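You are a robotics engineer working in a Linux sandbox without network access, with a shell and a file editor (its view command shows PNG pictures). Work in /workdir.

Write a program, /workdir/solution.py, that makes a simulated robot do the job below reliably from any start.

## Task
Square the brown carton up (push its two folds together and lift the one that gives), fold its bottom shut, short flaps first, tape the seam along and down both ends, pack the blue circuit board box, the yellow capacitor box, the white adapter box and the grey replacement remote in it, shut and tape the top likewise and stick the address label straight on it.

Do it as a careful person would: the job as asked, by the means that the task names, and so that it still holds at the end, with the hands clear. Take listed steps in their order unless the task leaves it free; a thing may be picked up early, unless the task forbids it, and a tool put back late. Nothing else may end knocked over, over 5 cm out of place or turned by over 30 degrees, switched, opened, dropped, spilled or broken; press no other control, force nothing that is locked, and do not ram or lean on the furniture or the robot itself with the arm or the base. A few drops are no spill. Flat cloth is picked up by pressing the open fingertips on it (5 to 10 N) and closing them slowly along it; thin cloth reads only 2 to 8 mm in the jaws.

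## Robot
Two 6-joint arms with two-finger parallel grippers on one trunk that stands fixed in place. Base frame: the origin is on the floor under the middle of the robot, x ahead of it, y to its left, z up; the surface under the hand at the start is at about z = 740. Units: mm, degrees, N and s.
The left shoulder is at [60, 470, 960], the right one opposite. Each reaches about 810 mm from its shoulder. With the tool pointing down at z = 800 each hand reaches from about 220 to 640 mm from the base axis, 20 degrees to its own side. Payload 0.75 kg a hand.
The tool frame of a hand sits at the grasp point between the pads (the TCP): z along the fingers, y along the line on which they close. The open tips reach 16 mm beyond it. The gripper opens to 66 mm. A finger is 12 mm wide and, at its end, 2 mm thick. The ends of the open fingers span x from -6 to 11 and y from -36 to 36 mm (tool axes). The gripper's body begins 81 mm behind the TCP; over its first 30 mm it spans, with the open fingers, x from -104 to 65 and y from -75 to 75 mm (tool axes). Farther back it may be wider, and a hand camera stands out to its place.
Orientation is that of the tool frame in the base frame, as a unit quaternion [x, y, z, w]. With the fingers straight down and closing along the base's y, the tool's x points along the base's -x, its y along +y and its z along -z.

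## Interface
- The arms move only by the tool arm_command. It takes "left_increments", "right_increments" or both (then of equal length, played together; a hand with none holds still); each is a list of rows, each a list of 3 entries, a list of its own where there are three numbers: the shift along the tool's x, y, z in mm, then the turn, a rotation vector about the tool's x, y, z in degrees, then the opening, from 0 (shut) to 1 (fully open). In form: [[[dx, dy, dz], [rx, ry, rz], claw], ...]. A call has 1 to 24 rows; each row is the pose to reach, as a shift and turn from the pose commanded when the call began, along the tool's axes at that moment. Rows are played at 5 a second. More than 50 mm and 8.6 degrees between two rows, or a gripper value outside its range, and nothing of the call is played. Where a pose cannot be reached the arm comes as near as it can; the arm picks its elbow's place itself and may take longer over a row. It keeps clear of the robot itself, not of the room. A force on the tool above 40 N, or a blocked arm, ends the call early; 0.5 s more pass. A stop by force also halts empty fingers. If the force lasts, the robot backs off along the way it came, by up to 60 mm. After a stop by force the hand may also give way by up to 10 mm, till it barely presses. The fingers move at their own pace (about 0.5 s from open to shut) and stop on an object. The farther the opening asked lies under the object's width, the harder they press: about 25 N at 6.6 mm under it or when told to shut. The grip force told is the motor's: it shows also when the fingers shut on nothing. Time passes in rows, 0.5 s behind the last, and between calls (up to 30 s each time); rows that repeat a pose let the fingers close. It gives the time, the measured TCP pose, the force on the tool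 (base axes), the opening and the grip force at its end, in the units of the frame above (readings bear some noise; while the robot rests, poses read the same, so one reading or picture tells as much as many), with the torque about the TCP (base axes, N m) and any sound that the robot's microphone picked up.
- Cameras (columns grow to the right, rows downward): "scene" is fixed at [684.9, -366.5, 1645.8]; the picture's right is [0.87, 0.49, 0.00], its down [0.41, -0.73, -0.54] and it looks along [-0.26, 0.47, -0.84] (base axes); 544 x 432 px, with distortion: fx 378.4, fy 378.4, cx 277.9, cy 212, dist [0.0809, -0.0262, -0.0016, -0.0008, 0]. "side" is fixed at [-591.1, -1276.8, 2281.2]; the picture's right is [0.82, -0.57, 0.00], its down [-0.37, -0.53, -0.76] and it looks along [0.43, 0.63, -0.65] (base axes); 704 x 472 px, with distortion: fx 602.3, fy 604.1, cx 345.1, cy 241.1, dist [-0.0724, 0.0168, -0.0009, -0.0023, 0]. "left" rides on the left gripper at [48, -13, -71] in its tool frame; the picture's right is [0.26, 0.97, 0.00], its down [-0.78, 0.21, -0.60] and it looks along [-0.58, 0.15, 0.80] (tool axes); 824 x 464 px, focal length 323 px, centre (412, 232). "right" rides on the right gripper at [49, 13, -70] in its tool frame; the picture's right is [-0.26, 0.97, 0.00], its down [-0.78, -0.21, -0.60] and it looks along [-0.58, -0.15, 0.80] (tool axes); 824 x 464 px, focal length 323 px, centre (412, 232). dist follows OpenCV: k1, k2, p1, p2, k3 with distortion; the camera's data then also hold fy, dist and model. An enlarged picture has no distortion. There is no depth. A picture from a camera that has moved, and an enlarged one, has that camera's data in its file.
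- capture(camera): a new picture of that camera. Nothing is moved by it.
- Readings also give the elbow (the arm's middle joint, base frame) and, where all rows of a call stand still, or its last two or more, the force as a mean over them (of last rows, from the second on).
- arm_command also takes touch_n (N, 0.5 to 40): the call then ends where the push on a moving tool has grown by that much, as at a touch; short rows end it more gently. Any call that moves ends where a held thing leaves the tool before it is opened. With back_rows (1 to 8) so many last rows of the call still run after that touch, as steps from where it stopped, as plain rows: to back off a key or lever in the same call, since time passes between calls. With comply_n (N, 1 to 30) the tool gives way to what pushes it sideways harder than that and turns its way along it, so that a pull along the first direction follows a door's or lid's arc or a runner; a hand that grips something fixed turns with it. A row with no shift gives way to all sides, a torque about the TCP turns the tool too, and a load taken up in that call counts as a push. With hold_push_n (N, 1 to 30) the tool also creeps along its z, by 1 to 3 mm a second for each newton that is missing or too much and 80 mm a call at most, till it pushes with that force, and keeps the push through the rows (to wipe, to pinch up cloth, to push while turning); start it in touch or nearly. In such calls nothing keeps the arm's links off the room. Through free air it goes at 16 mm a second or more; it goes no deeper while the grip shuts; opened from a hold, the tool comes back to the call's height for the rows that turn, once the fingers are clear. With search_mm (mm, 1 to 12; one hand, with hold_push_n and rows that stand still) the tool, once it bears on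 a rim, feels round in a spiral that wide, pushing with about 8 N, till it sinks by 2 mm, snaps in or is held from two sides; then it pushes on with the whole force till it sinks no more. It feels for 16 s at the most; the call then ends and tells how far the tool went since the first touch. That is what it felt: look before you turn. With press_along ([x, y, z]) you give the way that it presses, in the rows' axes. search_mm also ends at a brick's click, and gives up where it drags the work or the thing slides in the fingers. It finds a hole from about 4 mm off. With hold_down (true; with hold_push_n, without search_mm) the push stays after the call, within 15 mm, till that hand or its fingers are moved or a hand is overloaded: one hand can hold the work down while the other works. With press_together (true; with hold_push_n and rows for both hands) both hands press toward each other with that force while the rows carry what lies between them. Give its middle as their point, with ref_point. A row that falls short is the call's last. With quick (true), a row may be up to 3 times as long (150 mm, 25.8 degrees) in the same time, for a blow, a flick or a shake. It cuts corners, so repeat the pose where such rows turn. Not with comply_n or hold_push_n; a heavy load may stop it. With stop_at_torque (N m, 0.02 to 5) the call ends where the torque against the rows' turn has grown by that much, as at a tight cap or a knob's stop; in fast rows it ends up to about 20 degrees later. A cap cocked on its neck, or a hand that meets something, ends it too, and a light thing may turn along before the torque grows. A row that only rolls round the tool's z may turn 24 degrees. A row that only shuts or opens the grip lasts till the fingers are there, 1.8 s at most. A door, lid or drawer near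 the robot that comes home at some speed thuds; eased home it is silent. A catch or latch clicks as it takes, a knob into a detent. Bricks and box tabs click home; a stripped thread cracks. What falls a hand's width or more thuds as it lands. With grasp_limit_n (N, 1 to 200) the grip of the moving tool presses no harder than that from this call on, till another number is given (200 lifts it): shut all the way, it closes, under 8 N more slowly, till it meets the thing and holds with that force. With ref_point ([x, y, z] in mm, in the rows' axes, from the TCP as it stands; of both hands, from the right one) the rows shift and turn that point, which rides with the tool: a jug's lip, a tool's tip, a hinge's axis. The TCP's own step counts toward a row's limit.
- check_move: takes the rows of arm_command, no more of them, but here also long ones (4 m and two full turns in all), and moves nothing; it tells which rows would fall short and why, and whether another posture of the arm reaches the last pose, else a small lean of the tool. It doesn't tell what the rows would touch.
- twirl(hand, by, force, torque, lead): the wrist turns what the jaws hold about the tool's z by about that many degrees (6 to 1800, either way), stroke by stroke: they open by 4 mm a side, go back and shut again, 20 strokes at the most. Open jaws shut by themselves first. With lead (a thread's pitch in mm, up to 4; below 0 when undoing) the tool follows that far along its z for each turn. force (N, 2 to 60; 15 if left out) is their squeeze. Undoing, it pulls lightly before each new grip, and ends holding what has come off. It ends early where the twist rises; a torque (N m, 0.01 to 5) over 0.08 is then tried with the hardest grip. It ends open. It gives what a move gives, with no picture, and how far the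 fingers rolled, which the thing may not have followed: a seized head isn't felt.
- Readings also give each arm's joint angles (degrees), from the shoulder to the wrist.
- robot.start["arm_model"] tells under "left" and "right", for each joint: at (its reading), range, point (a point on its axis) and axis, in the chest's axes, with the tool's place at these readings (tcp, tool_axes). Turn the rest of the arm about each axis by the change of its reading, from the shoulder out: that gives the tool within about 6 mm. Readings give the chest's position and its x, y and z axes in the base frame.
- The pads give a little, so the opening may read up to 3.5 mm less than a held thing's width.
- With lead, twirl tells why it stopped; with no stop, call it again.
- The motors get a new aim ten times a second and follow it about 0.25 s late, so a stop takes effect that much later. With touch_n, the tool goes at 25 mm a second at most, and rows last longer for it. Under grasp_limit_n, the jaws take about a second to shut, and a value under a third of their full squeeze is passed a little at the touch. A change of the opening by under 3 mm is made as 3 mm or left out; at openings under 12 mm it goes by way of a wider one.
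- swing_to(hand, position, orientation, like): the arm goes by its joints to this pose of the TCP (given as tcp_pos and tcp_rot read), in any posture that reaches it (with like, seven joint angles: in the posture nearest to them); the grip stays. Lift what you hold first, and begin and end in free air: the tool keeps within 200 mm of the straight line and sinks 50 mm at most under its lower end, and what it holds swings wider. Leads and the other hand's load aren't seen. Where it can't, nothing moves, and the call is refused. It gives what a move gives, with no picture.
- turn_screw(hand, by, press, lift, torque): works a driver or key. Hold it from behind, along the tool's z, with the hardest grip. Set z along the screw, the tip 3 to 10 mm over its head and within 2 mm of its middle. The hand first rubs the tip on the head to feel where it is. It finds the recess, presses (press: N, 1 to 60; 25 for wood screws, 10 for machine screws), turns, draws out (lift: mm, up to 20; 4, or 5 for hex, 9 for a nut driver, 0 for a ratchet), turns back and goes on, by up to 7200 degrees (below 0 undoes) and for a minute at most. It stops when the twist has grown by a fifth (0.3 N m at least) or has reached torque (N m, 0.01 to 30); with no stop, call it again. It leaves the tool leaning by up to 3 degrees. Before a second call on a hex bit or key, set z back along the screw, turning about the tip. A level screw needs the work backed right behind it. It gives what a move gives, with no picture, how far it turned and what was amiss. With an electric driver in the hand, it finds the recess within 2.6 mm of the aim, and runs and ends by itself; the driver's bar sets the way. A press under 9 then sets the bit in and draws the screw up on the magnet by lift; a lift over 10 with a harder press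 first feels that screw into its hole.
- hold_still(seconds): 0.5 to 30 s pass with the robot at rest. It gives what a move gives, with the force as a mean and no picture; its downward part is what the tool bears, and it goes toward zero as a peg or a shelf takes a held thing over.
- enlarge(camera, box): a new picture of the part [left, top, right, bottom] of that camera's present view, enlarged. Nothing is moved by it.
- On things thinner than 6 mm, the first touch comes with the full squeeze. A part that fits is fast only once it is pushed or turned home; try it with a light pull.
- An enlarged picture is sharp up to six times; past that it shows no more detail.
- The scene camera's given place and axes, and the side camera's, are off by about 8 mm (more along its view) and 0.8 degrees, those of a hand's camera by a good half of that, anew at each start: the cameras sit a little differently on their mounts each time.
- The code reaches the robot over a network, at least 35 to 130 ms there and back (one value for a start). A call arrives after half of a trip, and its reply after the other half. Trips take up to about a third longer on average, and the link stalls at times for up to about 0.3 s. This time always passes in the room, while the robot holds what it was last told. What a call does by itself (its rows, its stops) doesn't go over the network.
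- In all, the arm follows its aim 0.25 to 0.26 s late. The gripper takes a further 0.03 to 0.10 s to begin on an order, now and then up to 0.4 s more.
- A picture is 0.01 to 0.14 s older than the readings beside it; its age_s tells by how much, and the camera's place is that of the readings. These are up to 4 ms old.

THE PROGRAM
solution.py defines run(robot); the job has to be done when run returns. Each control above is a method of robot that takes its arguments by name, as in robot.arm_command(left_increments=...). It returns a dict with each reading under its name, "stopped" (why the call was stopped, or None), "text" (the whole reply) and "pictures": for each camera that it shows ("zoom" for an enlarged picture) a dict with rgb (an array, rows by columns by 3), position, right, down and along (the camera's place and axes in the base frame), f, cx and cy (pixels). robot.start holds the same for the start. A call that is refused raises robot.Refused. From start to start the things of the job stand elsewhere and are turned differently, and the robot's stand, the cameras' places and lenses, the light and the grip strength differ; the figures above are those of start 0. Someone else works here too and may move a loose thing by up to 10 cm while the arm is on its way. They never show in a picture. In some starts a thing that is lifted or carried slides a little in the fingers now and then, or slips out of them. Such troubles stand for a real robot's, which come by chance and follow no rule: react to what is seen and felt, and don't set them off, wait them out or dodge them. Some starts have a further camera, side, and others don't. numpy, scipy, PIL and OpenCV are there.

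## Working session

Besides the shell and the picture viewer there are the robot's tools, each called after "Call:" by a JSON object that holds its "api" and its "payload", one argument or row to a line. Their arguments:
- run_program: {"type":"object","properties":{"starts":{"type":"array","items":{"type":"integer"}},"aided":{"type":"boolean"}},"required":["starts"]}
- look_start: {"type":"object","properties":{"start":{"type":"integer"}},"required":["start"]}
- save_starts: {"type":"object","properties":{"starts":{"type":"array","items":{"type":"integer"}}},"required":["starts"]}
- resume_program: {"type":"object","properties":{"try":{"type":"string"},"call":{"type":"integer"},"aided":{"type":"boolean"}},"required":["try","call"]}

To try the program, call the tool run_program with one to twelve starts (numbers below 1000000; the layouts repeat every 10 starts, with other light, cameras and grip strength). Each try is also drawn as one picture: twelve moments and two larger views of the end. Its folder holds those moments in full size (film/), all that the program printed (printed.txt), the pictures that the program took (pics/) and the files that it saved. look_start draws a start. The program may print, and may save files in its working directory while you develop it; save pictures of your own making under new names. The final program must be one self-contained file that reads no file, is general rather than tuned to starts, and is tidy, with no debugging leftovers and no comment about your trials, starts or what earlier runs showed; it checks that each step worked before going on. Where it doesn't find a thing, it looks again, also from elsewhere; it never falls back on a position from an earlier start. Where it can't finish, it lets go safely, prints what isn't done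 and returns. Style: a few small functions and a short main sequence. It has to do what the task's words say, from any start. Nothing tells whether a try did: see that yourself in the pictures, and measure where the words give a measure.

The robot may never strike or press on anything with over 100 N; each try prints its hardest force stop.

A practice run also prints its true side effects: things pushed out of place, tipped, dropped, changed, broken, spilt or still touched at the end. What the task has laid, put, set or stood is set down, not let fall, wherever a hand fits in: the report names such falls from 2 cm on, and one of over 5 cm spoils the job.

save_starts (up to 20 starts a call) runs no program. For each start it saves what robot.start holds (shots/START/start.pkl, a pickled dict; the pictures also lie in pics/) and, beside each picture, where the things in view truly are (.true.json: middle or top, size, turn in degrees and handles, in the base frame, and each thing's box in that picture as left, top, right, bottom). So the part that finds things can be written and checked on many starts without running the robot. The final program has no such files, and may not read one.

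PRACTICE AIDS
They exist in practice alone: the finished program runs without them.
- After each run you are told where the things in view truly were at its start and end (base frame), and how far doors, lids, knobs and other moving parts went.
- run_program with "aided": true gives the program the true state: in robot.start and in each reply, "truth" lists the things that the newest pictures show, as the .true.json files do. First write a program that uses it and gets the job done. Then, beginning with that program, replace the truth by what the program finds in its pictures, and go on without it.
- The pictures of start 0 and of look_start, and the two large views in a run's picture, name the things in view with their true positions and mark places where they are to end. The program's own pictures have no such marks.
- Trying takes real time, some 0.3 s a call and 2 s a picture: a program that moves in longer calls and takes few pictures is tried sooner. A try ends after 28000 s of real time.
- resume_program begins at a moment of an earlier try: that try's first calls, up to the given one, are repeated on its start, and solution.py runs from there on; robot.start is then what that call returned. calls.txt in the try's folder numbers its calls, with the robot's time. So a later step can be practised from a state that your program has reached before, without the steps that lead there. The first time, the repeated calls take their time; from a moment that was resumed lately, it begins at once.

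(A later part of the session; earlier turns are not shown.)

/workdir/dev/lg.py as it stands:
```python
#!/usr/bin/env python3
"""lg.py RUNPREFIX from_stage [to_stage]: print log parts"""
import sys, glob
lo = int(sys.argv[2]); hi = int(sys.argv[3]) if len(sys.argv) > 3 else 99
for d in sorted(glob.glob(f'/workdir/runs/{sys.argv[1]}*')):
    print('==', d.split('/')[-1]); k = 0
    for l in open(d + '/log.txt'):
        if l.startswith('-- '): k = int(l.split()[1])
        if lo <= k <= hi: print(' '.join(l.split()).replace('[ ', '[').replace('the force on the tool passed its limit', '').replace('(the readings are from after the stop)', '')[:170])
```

```bash
cd /workdir/dev; ./lg.py 068_start4 7 | cut -c1-200 | tail -n +14 | head -120
```

```text
131 1583s along l:e[0 6 -14]F[0 2 17]w46 r:e[-1 1 -10]F[6 6 5]w22 ROLLER[24 -5 7] lean23 tilt-0 yaw0 c[367 -118 866]y-23t90 lb90 w89 bb90 fb90 rb90
132 1583s held [-194. 34.3 -2. 1.1 1.3 0.2] q0.98 1 | red ta[407 -59 1080]y-22.0t90
TXT 1591.5 heard: rip, rip, rip, rip
TXT 1601.4 heard: rip, rip, rip
133 1606s held [-195.3 33.3 -1.7 0.3 0.9 0.6] q0.99 1 | red ta[186 31 1074]y-21.0t90
134 1610s edge l:e[-2 3 -10]F[0 0 13]w0 r:e[-1 1 -5]F[0 0 -9]w22 ROLLER[-129 -5 -6] lean58 tilt0 yaw1 c[367 -119 866]y-23t90 bb90 w89 rb90 fb90 lb90
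135 1612s touch l:e[-2 3 -10]F[0 -1 13]w0 r:e[-6 1 -2]F[-6 11 -3]w22 ROLLER[-126 -4 -7] lean57 tilt0 yaw2 c[367 -119 866]y-23t90 bb90 w89 rb90 fb90 lb90
TXT 1613.0 heard: rip
136 1613s press l:e[-2 3 -10]F[0 1 13]w0 r:e[9 -5 0]F[0 -3 -2]w22 ROLLER[-94 -9 13] lean63 tilt1 yaw1 c[367 -119 866]y-23t90 bb90 w89 rb90 fb90 lb90
TXT 1615.2 heard: rip
137 1615s down l:e[-2 3 -10]F[-1 0 12]w0 r:e[10 -3 12]F[0 2 5]w22 ROLLER[-87 -5 6] lean67 tilt2 yaw2 c[367 -119 866]y-23t90 bb90 w89 rb90 fb90 lb90
138 1623s cut l:e[-2 3 -10]F[1 0 13]w0 r:e[7 -6 35]F[-2 -1 8]w23 ROLLER[-74 -4 7] lean32 tilt0 yaw4 c[367 -119 866]y-23t90 bb90 w89 rb90 fb90 lb90
TXT 1624.1 heard: rip
TXT 1626.1 heard: snap
139 1637s held [-195.7 33.1 -2.5 -1.2 0.3 -0.1] q0.98 1 | red ta[16 -179 978]y22.0t2
140 1644s laid l:e[0 -1 8]F[3 -3 -1]w0 c[367 -117 866]y-23t90 red ta[19 -179 868]y21.0t1 bb90 rb90 fb90 w89 lb90
141 1648s gun [19.9 -180.1 884.5 20.6] q0.89 1 | red ta[18 -179 862]y21.0t0
142 1663s box [399.9 -53.9 -22.1 90.5 96.5 93.9 96.9 94.4] q0.89 3 | c[367 -117 866]y-23t90 w89 bb90 lb90 fb90 rb90
tape [20.5 20.9 21.2 22.2]
143 1663s tape [0.] q0.00 1 |
tape [-2. 12. 20.3 25.2]
144 1670s tape [0.] q0.00 1 |
tape [12.3 12.6 13.2 16.3]
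145 1675s tape [0.] q0.00 1 |
-- 8 turn_over
146 1685s box [399.5 -54.1 -22.3 89.6 92.2 94.5 96.3 99.8] q0.89 3 | c[367 -117 866]y-23t90 rb90 w89 fb90 bb90 lb90
147 1723s over l:e[1 0 -4]F[16 10 -3]w66 r:e[0 -2 -8]F[-6 -16 -5]w66 c[358 -43 926]y161t90 w89 fb90 bb90 lb90 rb90
-- 9 open_top
148 1741s box [384. 22.9 -19.3 91.1 6. 9.3 6.9 13.7] q0.94 3 | c[356 -45 792]y161t90 w89 fb90 bb90 lb90 rb90
149 1771s splay l:e[-1 0 1]F[1 0 5]w0 r:e[0 0 6]F[1 2 4]w0 c[389 5 877]y165t129 w89 fb90 bb90 rb90
150 1795s box [394.9 35.4 -20.1 91.2 6.2 5.9 -37.7 -57.5] q0.90 3 | c[365 -31 792]y160t90 w89 bb90 rb90 fb90
151 1816s splay l:e[-1 1 0]F[2 -2 4]w0 r:e[1 -6 3]F[-10 -8 0]w0 c[327 -12 812]y163t90 w89 rb90 lb90
152 1835s box [331.7 65.9 -16. 91.2 5.7 -0.3 5.1 -49.2] q0.93 3 | c[308 -4 792]y165t90 w89 rb90 bb90 lb90 fb90
153 1864s splay l:e[0 0 1]F[2 -1 3]w0 r:e[2 -1 7]F[2 2 3]w0 c[301 44 882]y157t133 w89 fb90 bb90 lb90
154 1890s box [333.3 91.9 -18. 90.9 6.5 0.5 -35.4 -39.6] q0.91 3 | c[305 25 792]y162t90 w89 bb90 rb90 fb90 lb90
155 1912s splay l:e[0 1 -2]F[1 -1 5]w0 r:e[3 -5 5]F[-8 -9 0]w0 c[296 56 822]y175t90 w89 rb90 lb90
156 1931s box [292.5 136.7 -0. 90.2 2.6 6.1 2.5 -39.3] q0.91 3 | c[291 65 792]y-179t90 w89 rb90 fb90 lb90 bb90
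RAISE the left hand cannot reach [284. 267. 874.] ['splay', 'both', 'move', 'plan', 'order']
open_top: the left hand cannot reach [284. 267. 874.]
WITHDRAW 1958.1
157 1958s mishap r:e[-1 69 91]F[-6 -15 -5]w0 c[291 65 792]y-179t90 blue c[347 505 753]y112.0t0 yellow[499 377 755]y68.0t0 white [491 510 757]y-87.0t0 grey r[446 -279 749]
158 1989s box [294. 136.5 0.5 90.2 4.1 5.2 2.6 10.9] q0.91 3 | c[291 65 792]y-179t90 w89 bb90 rb90 fb90
159 2028s box [388.8 25. -20.4 91.8 6.2 9.7 5.4 12.8] q0.94 3 | c[361 -43 792]y161t90 w89 bb90 lb90 rb90 fb90
160 2057s splay l:e[0 1 -1]F[2 -1 4]w0 r:e[-1 -1 7]F[2 3 3]w0 c[385 14 874]y161t127 w89 bb90 fb90 rb90
161 2082s box [404.2 36.3 -12.7 90.6 2.5 0.9 -37.1 -57.2] q0.89 3 | c[384 -33 792]y167t90 w89 bb90 rb90 fb90
162 2103s splay l:e[0 0 -1]F[1 -3 5]w0 r:e[2 -5 4]F[-13 -11 0]w0 c[324 -17 794]y171t90 w89 rb90 bb90
163 2122s box [336. 53.3 -10.5 90.8 5.5 0.4 5.3 -51.1] q0.93 3 | c[319 -19 792]y170t90 w89 rb90 bb90 lb90 fb90
164 2152s splay l:e[1 0 0]F[2 -1 4]w0 r:e[0 0 8]F[2 2 3]w0 c[297 25 884]y159t134 w89 fb90 lb90 bb90
165 2177s box [332.2 96. -20.4 90.7 5.7 0.3 -35.5 -43.9] q0.91 3 | c[300 30 792]y159t90 w89 bb90 rb90 fb90 lb90
166 2200s splay l:e[1 1 -1]F[2 -2 4]w0 r:e[5 -4 8]F[-2 -1 2]w0 c[295 63 823]y174t90 w89 rb90 lb90
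167 2218s box [290.7 142.3 -1.8 91. 1.7 6.3 1.9 -40.4] q0.90 3 | c[288 72 792]y179t90 w89 rb90 bb90 lb90 fb90
RAISE the left hand cannot reach [287. 275. 864.] ['splay', 'both', 'move', 'plan', 'order']
open_top: the left hand cannot reach [287. 275. 864.]
WITHDRAW 2245.5
168 2246s mishap r:e[1 73 99]F[-7 -17 -5]w0 c[288 72 792]y179t90 blue c[347 505 753]y112.0t0 yellow[499 377 755]y68.0t0 white [491 510 757]y-87.0t0 grey r[446 -279 749]y-
169 2276s box [292.1 143.3 -0.6 89.7 3.3 5.4 3.3 10.1] q0.91 3 | c[288 72 792]y179t90 w89 bb90 rb90 fb90
170 2314s box [388.5 28.2 -20.3 91.7 6.9 9.8 5.6 12.1] q0.95 3 | c[360 -40 792]y161t90 w89 bb90 lb90 rb90 fb90
171 2344s splay l:e[1 0 1]F[1 0 4]w0 r:e[1 -1 7]F[2 2 3]w0 c[384 17 872]y161t126 w89 bb90 fb90 rb90
172 2368s box [407.2 58.7 -15.4 91.3 4.1 1.6 -36.7 -53.1] q0.91 3 | c[384 -12 792]y166t90 w89 bb90 rb90 fb90
173 2389s splay l:e[1 0 -1]F[2 -2 6]w0 r:e[3 -6 3]F[-13 -12 0]w0 c[327 6 796]y169t90 w89 rb90 bb90
174 2408s box [341.9 77.4 -12.2 90.9 5.4 0.3 4.7 -42.4] q0.93 3 | c[323 6 792]y168t90 w89 rb90 bb90 lb90 fb90
175 2438s splay l:e[0 0 0]F[2 1 2]w0 r:e[0 1 7]F[1 1 4]w0 c[341 65 874]y169t127 w89 rt-3 bb90 fb90 rb90
176 2463s box [351.8 114.5 -12.1 90.6 6.6 -1.3 -35.8 -56. ] q0.91 3 | c[331 45 792]y167t90 w89 bb90 rb90 fb90
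177 2485s splay l:e[-1 1 -1]F[1 -1 5]w0 r:e[5 -5 5]F[-13 -15 -1]w0 c[291 69 800]y178t90 w89 rb90 bb90
178 2504s box [292.1 142.9 -1.1 89.5 3.9 4.5 3.6 -42.9] q0.91 3 | c[288 71 792]y179t90 w89 rb90 bb90 lb90 fb90
RAISE the left hand cannot reach [287. 276. 864.] ['splay', 'both', 'move', 'plan', 'order']
open_top: the left hand cannot reach [287. 276. 864.]
WITHDRAW 2531.4
179 2531s mishap r:e[2 73 99]F[-6 -14 -5]w0 c[288 71 792]y179t90 blue c[347 505 753]y112.0t0 yellow[499 377 755]y68.0t0 white [491 510 757]y-87.0t0 grey r[446 -279 749]y-
180 2562s box [293. 141.9 -0.8 90.1 4.4 5.4 3.1 11.1] q0.91 3 | c[288 71 792]y179t90 w89 bb90 rb90 fb90
181 2599s box [389.3 25.5 -19.9 91.4 6.2 9.9 5.1 12.9] q0.95 3 | c[362 -42 792]y161t90 w89 bb90 lb90 rb90 fb90
182 2629s splay l:e[2 1 0]F[1 0 3]w0 r:e[0 0 6]F[0 1 4]w0 c[385 14 873]y162t127 w89 bb90 fb90 rb90
183 2654s box [406.2 52.3 -15.1 91.7 4.3 1.5 -37.4 -52.1] q0.90 3 | c[384 -18 792]y166t90 w89 bb90 rb90 fb90
184 2675s splay l:e[0 0 -1]F[1 0 5]w0 r:e[2 -5 3]F[-13 -12 0]w0 c[327 0 796]y169t90 w89 rb90 bb90
185 2693s box [338.9 70.5 -12.4 90.6 5.7 -0.8 -36.1 -41.9] q0.89 3 | c[320 0 792]y168t90 w89 rb90 bb90 lb90 fb90
186 2716s splay l:e[-1 0 -3]F[2 -2 4]w0 r:e[4 -5 3]F[-9 -11 0]w0 c[295 18 821]y176t90 w89 rb90 lb90 bb90
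187 2734s box [292.5 98.9 0.3 90. 3.1 5.6 2.6 -50.5] q0.90 3 | c[289 26 792]y180t90 w89 rb90 bb90 fb90 lb90
RAISE the left hand cannot reach [284. 226. 883.] ['splay', 'both', 'move', 'plan', 'order']
open_top: the left hand cannot reach [284. 226. 883.]
WITHDRAW 2761.8
188 2762s mishap l:e[0 -64 73]F[1 0 0]w0 r:e[0 63 81]F[-3 -10 -2]w0 c[289 26 792]y180t90 blue c[347 505 753]y112.0t0 yellow[499 377 755]y68.0t0 white [491 510 757]y-87.0t
RAISE given up ['_run_module_as_main', '_run_code']
TROUBLE at stage 9 2792.7 given up
```

```bash
cd /workdir/dev; cat dbg.py; cat sh.py raw.py
```

```text
# ================================================================ development tail
import pickle, time, json, traceback
from PIL import Image
np.set_printoptions(precision=1, suppress=True, linewidth=220)
RESUME = None
say = print
def print(*a, **k):
    if globals().get('DRY'): return say(*a, **k)
    with open('log.txt', 'a') as f: say(*a, file=f, **k)
class Tap:
    def __init__(s, robot): s.r = robot; s.start = robot.start; s.Refused = robot.Refused; s.n = 0; s.truth = {}; s.fresh = {}; s.t = robot.start['time_s']; s.take(robot.start); s.views = []
    def take(s, r):
        for t in r.get('truth') or []: s.truth[t['name']] = s.fresh[t['name']] = t
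    def __getattr__(s, name):
        def call(**kw):
            r = getattr(s.r, name)(**kw); s.n += 1; s.take(r); s.t = r.get('time_s', s.t)
            if name in ('arm_command', 'swing_to', 'hold_still'):
                for l in r['text'].split('\n'):
                    if l and not l.startswith(('time_s', 'left_', 'right_', 'chest', 'elbow', 'stopped', 'left j', 'right j', 'stops so far', 'left joints', 'right joints')) and (HEAR or not l.startswith('heard: rip')): print('TXT', s.t, l[:130])
                if r['stopped']: print('STOP', s.t, r['stopped'][:130])
            return r
        return call
HEAR = False
def withdraw(bot, _w=withdraw):
    print('WITHDRAW', TAP.t, [f.name for f in traceback.extract_tb(LAST[0])][1:] if LAST else ''); probe('mishap', 'box', 'remote', 'gun', 'label')
    try: _w(bot)
    except Exception as e: print('WITHDRAW FAILED', repr(e)); raise
LAST = []
def _init(self, msg): Exception.__init__(self, msg); print('RAISE', msg, [f.name for f in traceback.extract_stack()[:-1] if f.name not in ('run', 'attempt', 'trace_move', '<module>')][-5:])
Trouble.__init__ = _init
def note(*a): print(*[np.round(v, 2) if isinstance(v, float) else v for v in a])
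def save(name, rgb): TAP.k = getattr(TAP.__class__, 'k', 0); Tap.k = Tap.__dict__.get('k', 0) + 1; Image.fromarray(rgb).save(f'{Tap.k:03d}_{name}.png')
SEEN = []
def overlay(view, shape):
    im = view.rgb.copy()
    for p in sum(shape.values(), []): cv2.polylines(im, [cv2.convexHull(np.int32(view.project(p) * 16))], True, (0, 255, 255), 1, cv2.LINE_AA, 4)
    return im
def brief(*names):
    out = []
    for n, t in TAP.fresh.items():
        if n.startswith('brown carton') and 'carton' in names:
            if n == 'brown carton': out.insert(0, f"c{vec(t['centre']).astype(int)}y{t['yaw']:.0f}t{t['tilt']}")
            elif 'now' in t and (abs(t['now']) > 3) and not (n.endswith('wall') and any(o[0] == 'w' for o in out)): out.append(f"w{180 - t['now'] if 'back' in n else t['now']:.0f}" if n.endswith('wall') else f"{n.split()[2][0]}{n.split()[3][0]}{t['now']:.0f}")
        elif any(k in n for k in names if k != 'carton') and 'centre' in t and not n.startswith(('brown carton', 'goal')): out.append(f"{n[:6]}{vec(t['centre']).astype(int)}y{t.get('yaw')}t{t.get('tilt')}")
    return ' '.join(out)
def seen(tag, v, quality, views, shape):
    if globals().get('DRY'): return
    views = [w for w in views if w]; Tap.k = Tap.__dict__.get('k', 0) + 1
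    print(f'{Tap.k} {TAP.t:.0f}s', tag, vec(v), f'q{quality:.2f}', len(views), '|', brief('carton' if tag in ('lying', 'box') else 'gun' if tag in ('gun', 'held') else re.split('[ _]', tag)[0]))
    ims = [cv2.resize(overlay(w, shape), (w.rgb.shape[1] * 432 // w.rgb.shape[0], 432)) for w in views]
    if ims: Image.fromarray(np.hstack(ims)).save(f'{Tap.k:03d}_{tag}.jpg', quality=88)
    pickle.dump((tag, v, [w.__dict__ for w in views], dict(TAP.fresh)), open(f'{Tap.k:03d}_{tag}.pkl', 'wb')); TAP.fresh = {}
PROBE = True
def probe(tag, *names, radius=230):
    if globals().get('DRY') or not PROBE: return
    TAP.fresh = {}; Tap.k = Tap.__dict__.get('k', 0) + 1; b = BOT; busy = [h for h in SHOULDER if norm(b.arm[h].p[:2] - (430, 0)) < 300] or ['left']
    v = b.look('scene', sum(b.arm[h].p for h in busy) / len(busy) * (.5, .5, .5) + vec(215, 0, 410), radius)
    if v: Image.fromarray(v.rgb).save(f'{Tap.k:03d}_{tag}.jpg', quality=88)
    print(f'{Tap.k} {TAP.t:.0f}s', tag, *[f"{h[0]}:e{(b.pose(h)[0] - b.arm[h].p).round().astype(int)}F{vec(b.reply[h + '_force']).round().astype(int)}w{b.width(h):.0f}" for h in busy], true_gun() if b.arm['right'].weight > 0 else '', brief('carton', *names)); TAP.fresh = {}
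def find(view, thing, around, radius, ignore=None, _find=find):
    p, a, q = _find(view, thing, around, radius, ignore); L, W = thing.marks[0][2:4]
    seen(thing.name + f'_r{radius}', (*p, a), q, [view], {0: [p + box((-L / 2, L / 2), (-W / 2, W / 2), (0,)) @ turn(Z * a).T]}); return p, a, q
def true_box():
    t = TAP.truth['brown carton']; h = (t['yaw'] + 115) % 180 - 115; c = vec(t['centre']); y = heading(h + 90)
    return c + y * 75 + Z * 57.5, turn(Z * h)
def true_gun():
    t = TAP.fresh.get('red tape gun')
    if not t: return ''
    c = vec(t['centre']); h = vec(t['handles'][0]) - c; G0 = BOT.pose('right')[1] @ BOT.grip[1].T
    def res(v):
        G = turn(v) @ G0; x = G[:, 0]; e = heading(t['yaw'])
        return [*(G @ vec(-93.6, -17.5, 0) - h), 2 * (np.degrees(np.arccos(G[2, 2])) - t['tilt']), (x[0] * e[1] - x[1] * e[0]) * 200, 0.01 * (v @ G0[:, 0])]
    G = turn(least_squares(res, np.zeros(3)).x) @ G0; o, B = true_box(); O = (c - G @ vec(-141.5, 50.5, 0) - o) @ B; g = B.T @ G
    return f"ROLLER{O.round().astype(int)} lean{azimuth((-g[2, 0], g[0, 0])):.0f} tilt{np.degrees(np.arcsin(g[2, 2])):.0f} yaw{azimuth((-g[1, 2], g[0, 2])):.0f}"
TRACE = []
def trace_move(self, ways, _move=Bot.move, **pace):
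    if not TRACE or globals().get('DRY'): return _move(self, ways, **pace)
    legs = list(zip(*ways.values()))
    for i in range(0, len(legs), TRACE[0]):
        _move(self, dict(zip(ways, zip(*legs[i:i + TRACE[0]]))), **pace); probe('t')
Bot.move = trace_move
def run(robot):
    global TAP, BOT
    TAP = Tap(robot); MARKS = []
    if RESUME and robot.start['time_s'] > 1:
        t = robot.start['time_s']; n, k0, state, truth = pickle.loads(RESUME[min(RESUME, key=lambda s: abs(s - t + 0.2) + 5 * np.abs(vec(pickle.loads(RESUME[s])[2]['reply']['right_joint angles']) - robot.start.get('right_joint angles', 0)).max() * ('right_joint angles' in robot.start))]); bot = Bot.__new__(Bot); TAP.n = n; TAP.truth = truth
        bot.__dict__.update(state); bot.robot = TAP
        bot.arm = {h: Arm(h) for h in SHOULDER}
        for h in SHOULDER: bot.arm[h].__dict__.update(state['arm'][h])
        bot.lens = {}
        for h, d in state['lens'].items(): bot.lens[h] = View.__new__(View); bot.lens[h].__dict__.update(d); bot.lens[h].rgb = bot.lens[h].picture['rgb'] = np.zeros(d['shape'], np.uint8)
    else: bot = Bot(TAP); k0 = 0
    BOT = bot
    def mark(k):
        st = {a: v for a, v in bot.__dict__.items() if a != 'robot'}; st['arm'] = {h: a.__dict__ for h, a in bot.arm.items()}; st['reply'] = {a: v for a, v in bot.reply.items() if a not in ('pictures', 'truth', 'arm_model')}
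        st['lens'] = {h: dict(f=v.f, place=v.place, axes=v.axes, shape=v.rgb.shape, picture={a: w for a, w in v.picture.items() if a != 'rgb'}) for h, v in bot.lens.items()}
        MARKS.append((k, TAP.n, pickle.dumps((TAP.n, k, st, TAP.truth)))); pickle.dump(MARKS, open('marks.pkl', 'wb'))
    try:
        for k, stage in enumerate(STAGES):
            if k >= k0:
                mark(k); print('--', k, stage[0].__name__)
                if not attempt(bot, *stage): raise Trouble('given up')
        mark(len(STAGES))
    except Trouble as e: print('TROUBLE at stage', k, TAP.t, e); say('TROUBLE at stage', k, TAP.t, e, [f.name for f in traceback.extract_tb(e.__traceback__)][1:-1])
    except Exception: say('stage', k, traceback.format_exc()[-700:])
#!/usr/bin/env python3
"""sh.py RUN height k1 k2 ...: montage of the debug pictures k of a run"""
import sys, glob, cv2, numpy as np
d = sorted(glob.glob(f'/workdir/runs/{sys.argv[1]}*'))[0]; h = int(sys.argv[2]); ims = []
for k in sys.argv[3:]:
    for f in glob.glob(f'{d}/{int(k):03d}_*.jpg'):
        im = cv2.imread(f); im = cv2.resize(im, (im.shape[1] * h // im.shape[0], h), interpolation=cv2.INTER_AREA); cv2.putText(im, f.split('/')[-1][:-4], (3, 14), 0, .5, (0, 255, 255), 1); ims.append(im)
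rows = [[]]
for im in ims:
    if sum(i.shape[1] for i in rows[-1]) + im.shape[1] > 1650 and rows[-1]: rows.append([])
    rows[-1].append(im)
rows = [np.hstack(r) for r in rows]; w = max(r.shape[1] for r in rows)
cv2.imwrite('/tmp/m.png', np.vstack([np.pad(r, ((0, 0), (0, w - r.shape[1]), (0, 0))) for r in rows]))
#!/usr/bin/env python3
"""raw.py height gamma RUN:k:view ... : raw pictures (no overlay) from the pkl files"""
import sys, glob, cv2, pickle, numpy as np
h = int(sys.argv[1]); g = float(sys.argv[2]); ims = []
for a in sys.argv[3:]:
    r, k, v, *crop = a.split(':'); d = sorted(glob.glob(f'/workdir/runs/{r}*'))[0]
    im = pickle.load(open(glob.glob(f'{d}/{int(k):03d}_*.pkl')[0], 'rb'))[2][int(v)]['rgb'][..., ::-1]
    if crop:
        x0, y0, x1, y1 = [float(c) for c in crop[0].split(',')]; H, W = im.shape[:2]; im = im[int(y0 * H):int(y1 * H), int(x0 * W):int(x1 * W)]
    im = np.uint8(255 * (im / 255) ** g); im = cv2.resize(im, (im.shape[1] * h // im.shape[0], h), interpolation=cv2.INTER_CUBIC); cv2.putText(im, a[4:22], (3, 14), 0, .5, (0, 255, 255), 1); ims.append(im)
rows = [[]]
for im in ims:
    if sum(i.shape[1] for i in rows[-1]) + im.shape[1] > 1650 and rows[-1]: rows.append([])
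    rows[-1].append(im)
rows = [np.hstack(r) for r in rows]; w = max(r.shape[1] for r in rows)
cv2.imwrite('/tmp/m.png', np.vstack([np.pad(r, ((0, 0), (0, w - r.shape[1]), (0, 0))) for r in rows]))
```

```bash
cd /workdir/dev; ./sh.py 068_start4 400 12 13 14 17 18 19 103 104 105; ls ../runs | tail -30
```

```text
059_start0
059_start1
059_start2
059_start4
060_start0
060_start2
060_start5
060_start6
061_start2
061_start5
061_start6
061_start7
062_start7
063_start2
064_start7
065_start2
066_start2
067_start0
067_start1
067_start2
067_start3
067_start6
067_start8
068_start0
068_start1
068_start3
068_start4
068_start5
068_start7
068_start9
```

View /tmp/m.png

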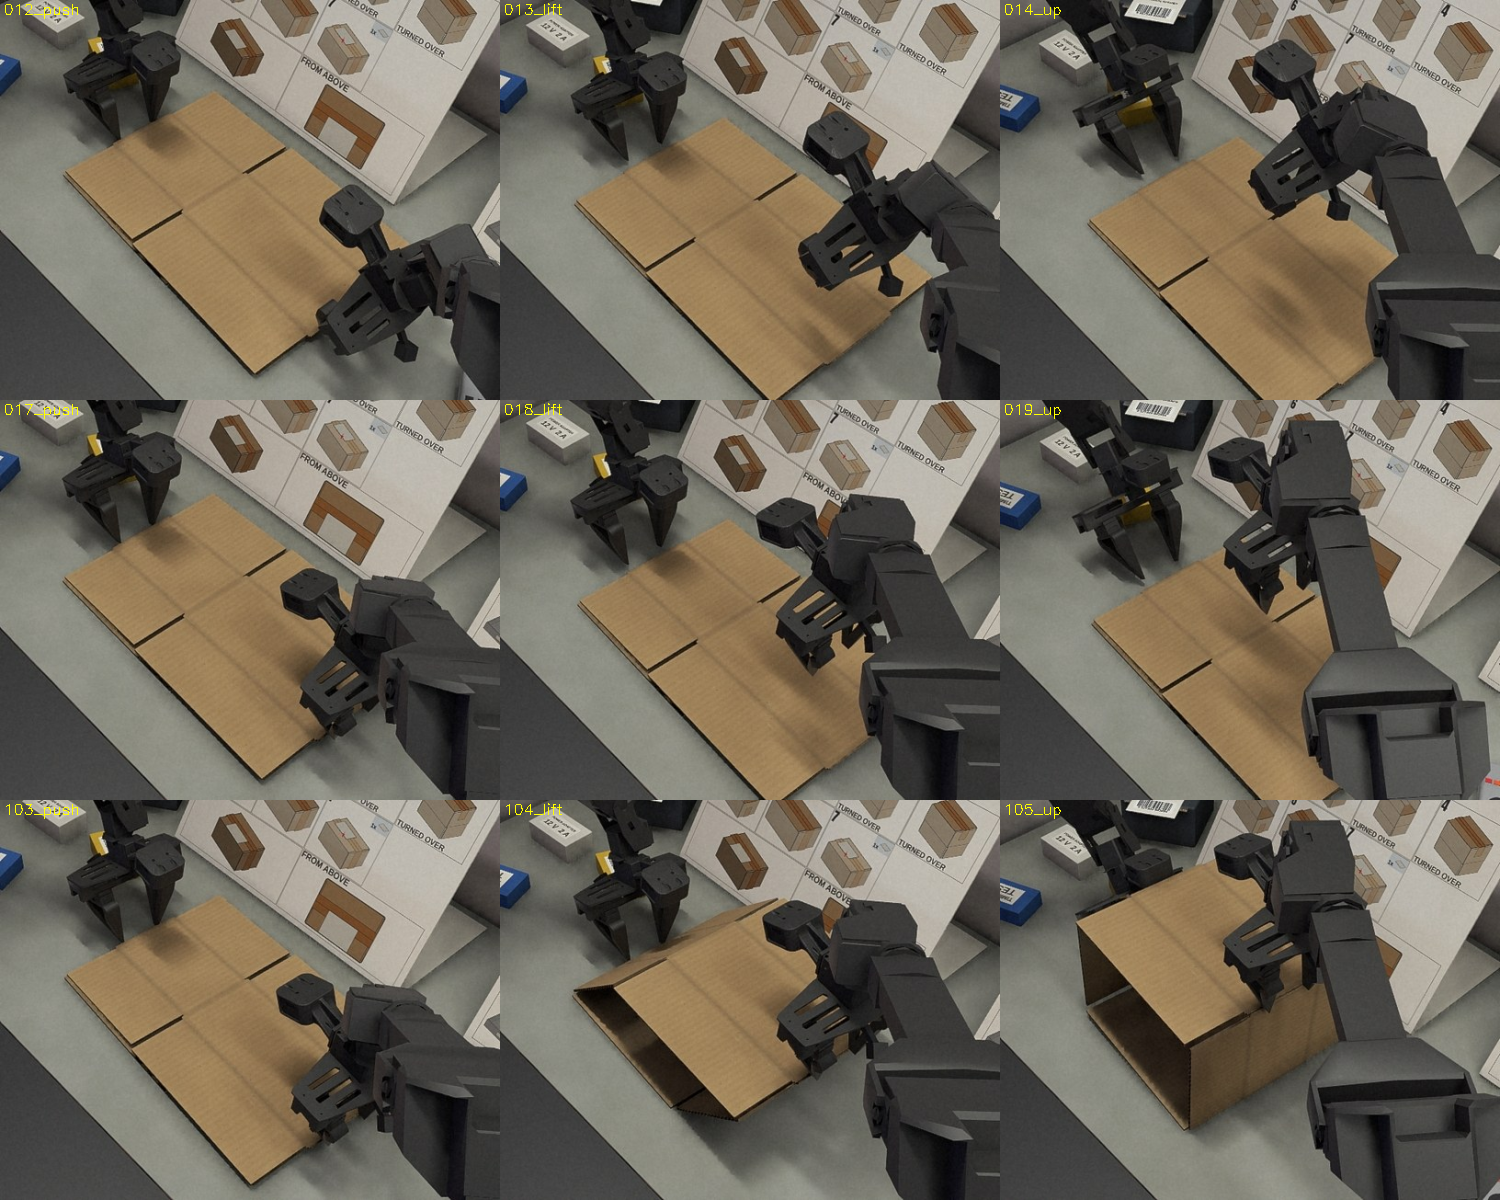

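```bash
cd /workdir/runs; for d in 06[0-8]*; do echo "== $d"; grep -E "^[0-9]+ [0-9]+s (push|lift) l.*w5[0-9].*r:e|^STOP" $d/log.txt | head -12 | tr -s ' ' | sed 's/\[ /[/g' | cut -c1-140 | awk '/push/{printf "%s ||", $0; next} /lift/{n=split($0,a," "); print " " a[n]; next} {print}' | cut -c1-150 | head -5; done 2>/dev/null | head -90
```

```text
== 060_start0
7 257s push l:e[-5 1 1]F[-14 14 17]w52 r:e[-4 8 0]F[-9 -12 5]w53 w2 || w41
STOP 304.4 stopped in row 3 (left hand): the force on the tool passed its limit at 40 N (the readings are from after the stop); the commande
== 060_start2
7 254s push l:e[-1 1 1]F[-1 10 7]w52 r:e[1 7 4]F[-3 -4 4]w53 w2 || w2
12 300s push l:e[-3 2 -1]F[-5 12 15]w52 r:e[-1 7 2]F[-3 -5 2]w53 w2 || w2
17 348s push l:e[-2 2 -1]F[-6 12 14]w52 r:e[1 7 3]F[-2 -4 3]w53 w2 || w2
23 411s push l:e[-1 -1 -1]F[-3 11 9]w53 r:e[-1 6 1]F[-6 -9 1]w53 w2 || w41
== 060_start5
7 257s push l:e[0 0 2]F[-10 13 12]w54 r:e[-3 6 1]F[-7 -10 6]w53 w2 || w41
== 060_start6
7 249s push l:e[-3 -1 1]F[-4 13 15]w52 r:e[-4 7 1]F[-8 -9 5]w53 w2 || w40
== 061_start2
8 258s push l:e[-1 1 1]F[0 17 14]w52 r:e[0 2 0]F[-8 -18 6]w53 w2 || w44
STOP 313.9 stopped in row 14 (right hand): the force on the tool passed its limit at 40 N (the readings are from after the stop); the comman
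== 061_start5
8 259s push l:e[-2 1 2]F[-16 20 21]w52 r:e[0 1 3]F[-5 -19 7]w53 w2 || w42
== 061_start6
8 252s push l:e[2 3 0]F[-6 14 9]w53 r:e[-1 5 1]F[-8 -15 3]w53 w2 || w41
STOP 304.0 stopped in row 14 (right hand): the force on the tool passed its limit at 40 N (the readings are from after the stop); the comman
STOP 417.1 stopped in row 14 (right hand): the force on the tool passed its limit at 40 N (the readings are from after the stop); the comman
== 061_start7
8 251s push l:e[-1 0 2]F[-15 20 17]w52 r:e[2 2 1]F[-2 -15 7]w53 w2 || w41
STOP 302.1 stopped in row 14 (right hand): the force on the tool passed its limit at 40 N (the readings are from after the stop); the comman
STOP 416.3 stopped in row 14 (right hand): the force on the tool passed its limit at 41 N (the readings are from after the stop); the comman
STOP 530.0 stopped in row 14 (right hand): the force on the tool passed its limit at 40 N (the readings are from after the stop); the comman
STOP 537.5 stopped in row 15 (right hand): the force on the tool passed its limit at 40 N (the readings are from after the stop); the comman
== 062_start7
STOP 308.2 stopped in row 1 (right hand): the force on the tool passed its limit at 40 N (the readings are from after the stop); the command
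== 063_start2
== 064_start7
== 065_start2
== 066_start2
== 067_start0
8 259s push l:e[-4 2 0]F[-13 19 17]w52 r:e[-1 5 1]F[-7 -19 5]w53 w2 || w42
STOP 1120.1 stopped in row 1 (left hand): the force on the tool passed its limit at 40 N (the readings are from after the stop); the command
== 067_start1
8 245s push l:e[-1 2 4]F[-12 19 18]w54 r:e[0 2 3]F[6 -14 10]w53 w2 || w40
STOP 292.2 stopped in row 4 (left hand): the force on the tool passed its limit at 40 N (the readings are from after the stop); the commande
STOP 299.6 stopped in row 4 (right hand): the force on the tool passed its limit at 45 N (the readings are from after the stop); the command
== 067_start2
8 254s push l:e[-1 1 1]F[-2 18 14]w52 r:e[2 1 0]F[-11 -20 8]w53 w2 || w45
== 067_start3
STOP 190.8 stopped in row 7 (right hand): the held thing left the tool; the commanded pose is now the measured one
== 067_start6
8 250s push l:e[-2 2 1]F[-10 17 19]w54 r:e[1 4 0]F[-8 -15 5]w53 w2 || w40
== 067_start8
8 245s push l:e[-3 2 2]F[-11 18 19]w51 r:e[2 2 2]F[-6 -17 8]w53 w2 || w42
== 068_start0
11 264s push l:e[-6 2 -2]F[-8 15 13]w52 r:e[-1 4 -2]F[-7 -18 4]w53 w2 || w43
STOP 1824.1 stopped in row 8 (left hand): the held thing left the tool; the commanded pose is now the measured one
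== 068_start1
11 254s push l:e[-2 1 4]F[-19 21 21]w52 r:e[-1 2 4]F[-2 -15 8]w53 w2 || w40
STOP 301.4 stopped in row 4 (left hand): the force on the tool passed its limit at 40 N (the readings are from after the stop); the commande
STOP 425.6 stopped in row 1 (left hand): the force on the tool passed its limit at 40 N (the readings are from after the stop); the commande
STOP 458.4 stopped in row 1 (left hand): the force on the tool passed its limit at 40 N (the readings are from after the stop); the commande
STOP 494.3 stopped in row 3 (right hand): the arm was blocked (hand on something outside); the commanded pose is now the measured one
== 068_start3
11 258s push l:e[-3 2 2]F[-14 20 18]w52 r:e[3 3 2]F[-8 -17 6]w53 w2 || w40
STOP 429.7 stopped in row 1 (left hand): the force on the tool passed its limit at 43 N (the readings are from after the stop); the commande
STOP 463.2 stopped in row 1 (left hand): the force on the tool passed its limit at 44 N (the readings are from after the stop); the commande
STOP 496.6 stopped in row 1 (right hand): the force on the tool passed its limit at 40 N (the readings are from after the stop); the command
== 068_start4
12 270s push l:e[-7 -1 -7]F[-1 11 4]w53 r:e[-3 3 -2]F[-7 -14 6]w53 w2 || w2
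17 315s push l:e[-5 -1 -6]F[0 12 4]w53 r:e[-5 0 -3]F[-10 -19 3]w53 w2 || w2
22 360s push l:e[-4 -1 -5]F[-4 12 6]w53 r:e[-1 5 0]F[-8 -14 5]w53 w2 || w2
28 421s push l:e[-5 2 -6]F[-6 12 3]w53 r:e[-2 3 -2]F[-7 -18 2]w53 w2 || w2
33 466s push l:e[-2 -2 -5]F[0 9 5]w53 r:e[-1 9 2]F[-7 -10 4]w53 w2 || w2
== 068_start5
== 068_start7
11 256s push l:e[-2 1 2]F[-12 18 16]w52 r:e[3 2 3]F[0 -16 6]w53 w2 || w42
STOP 426.5 stopped in row 1 (left hand): the force on the tool passed its limit at 40 N (the readings are from after the stop); the commande
STOP 456.4 stopped in row 1 (left hand): the force on the tool passed its limit at 40 N (the readings are from after the stop); the commande
STOP 486.6 stopped in row 1 (left hand): the force on the tool passed its limit at 40 N (the readings are from after the stop); the commande
STOP 520.5 stopped in row 2 (right hand): the force on the tool passed its limit at 40 N (the readings are from after the stop); the command
== 068_start9
11 262s push l:e[0 1 2]F[-7 17 16]w52 r:e[3 2 1]F[-6 -18 7]w53 w2 || w43
STOP 435.9 stopped in row 1 (left hand): the force on the tool passed its limit at 40 N (the readings are from after the stop); the commande
STOP 467.0 stopped in row 1 (left hand): the force on the tool passed its limit at 40 N (the readings are from after the stop); the commande
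STOP 500.3 stopped in row 3 (right hand): the force on the tool passed its limit at 40 N (the readings are from after the stop); the command
STOP 504.9 stopped in row 4 (right hand): the arm was blocked (hand on something outside); the commanded pose is now the measured one
```

```bash
cd /workdir/dev; ./sh.py 068_start4 400 149 151 153 155 135 136 137 138 144
```

```text
(no output)
```

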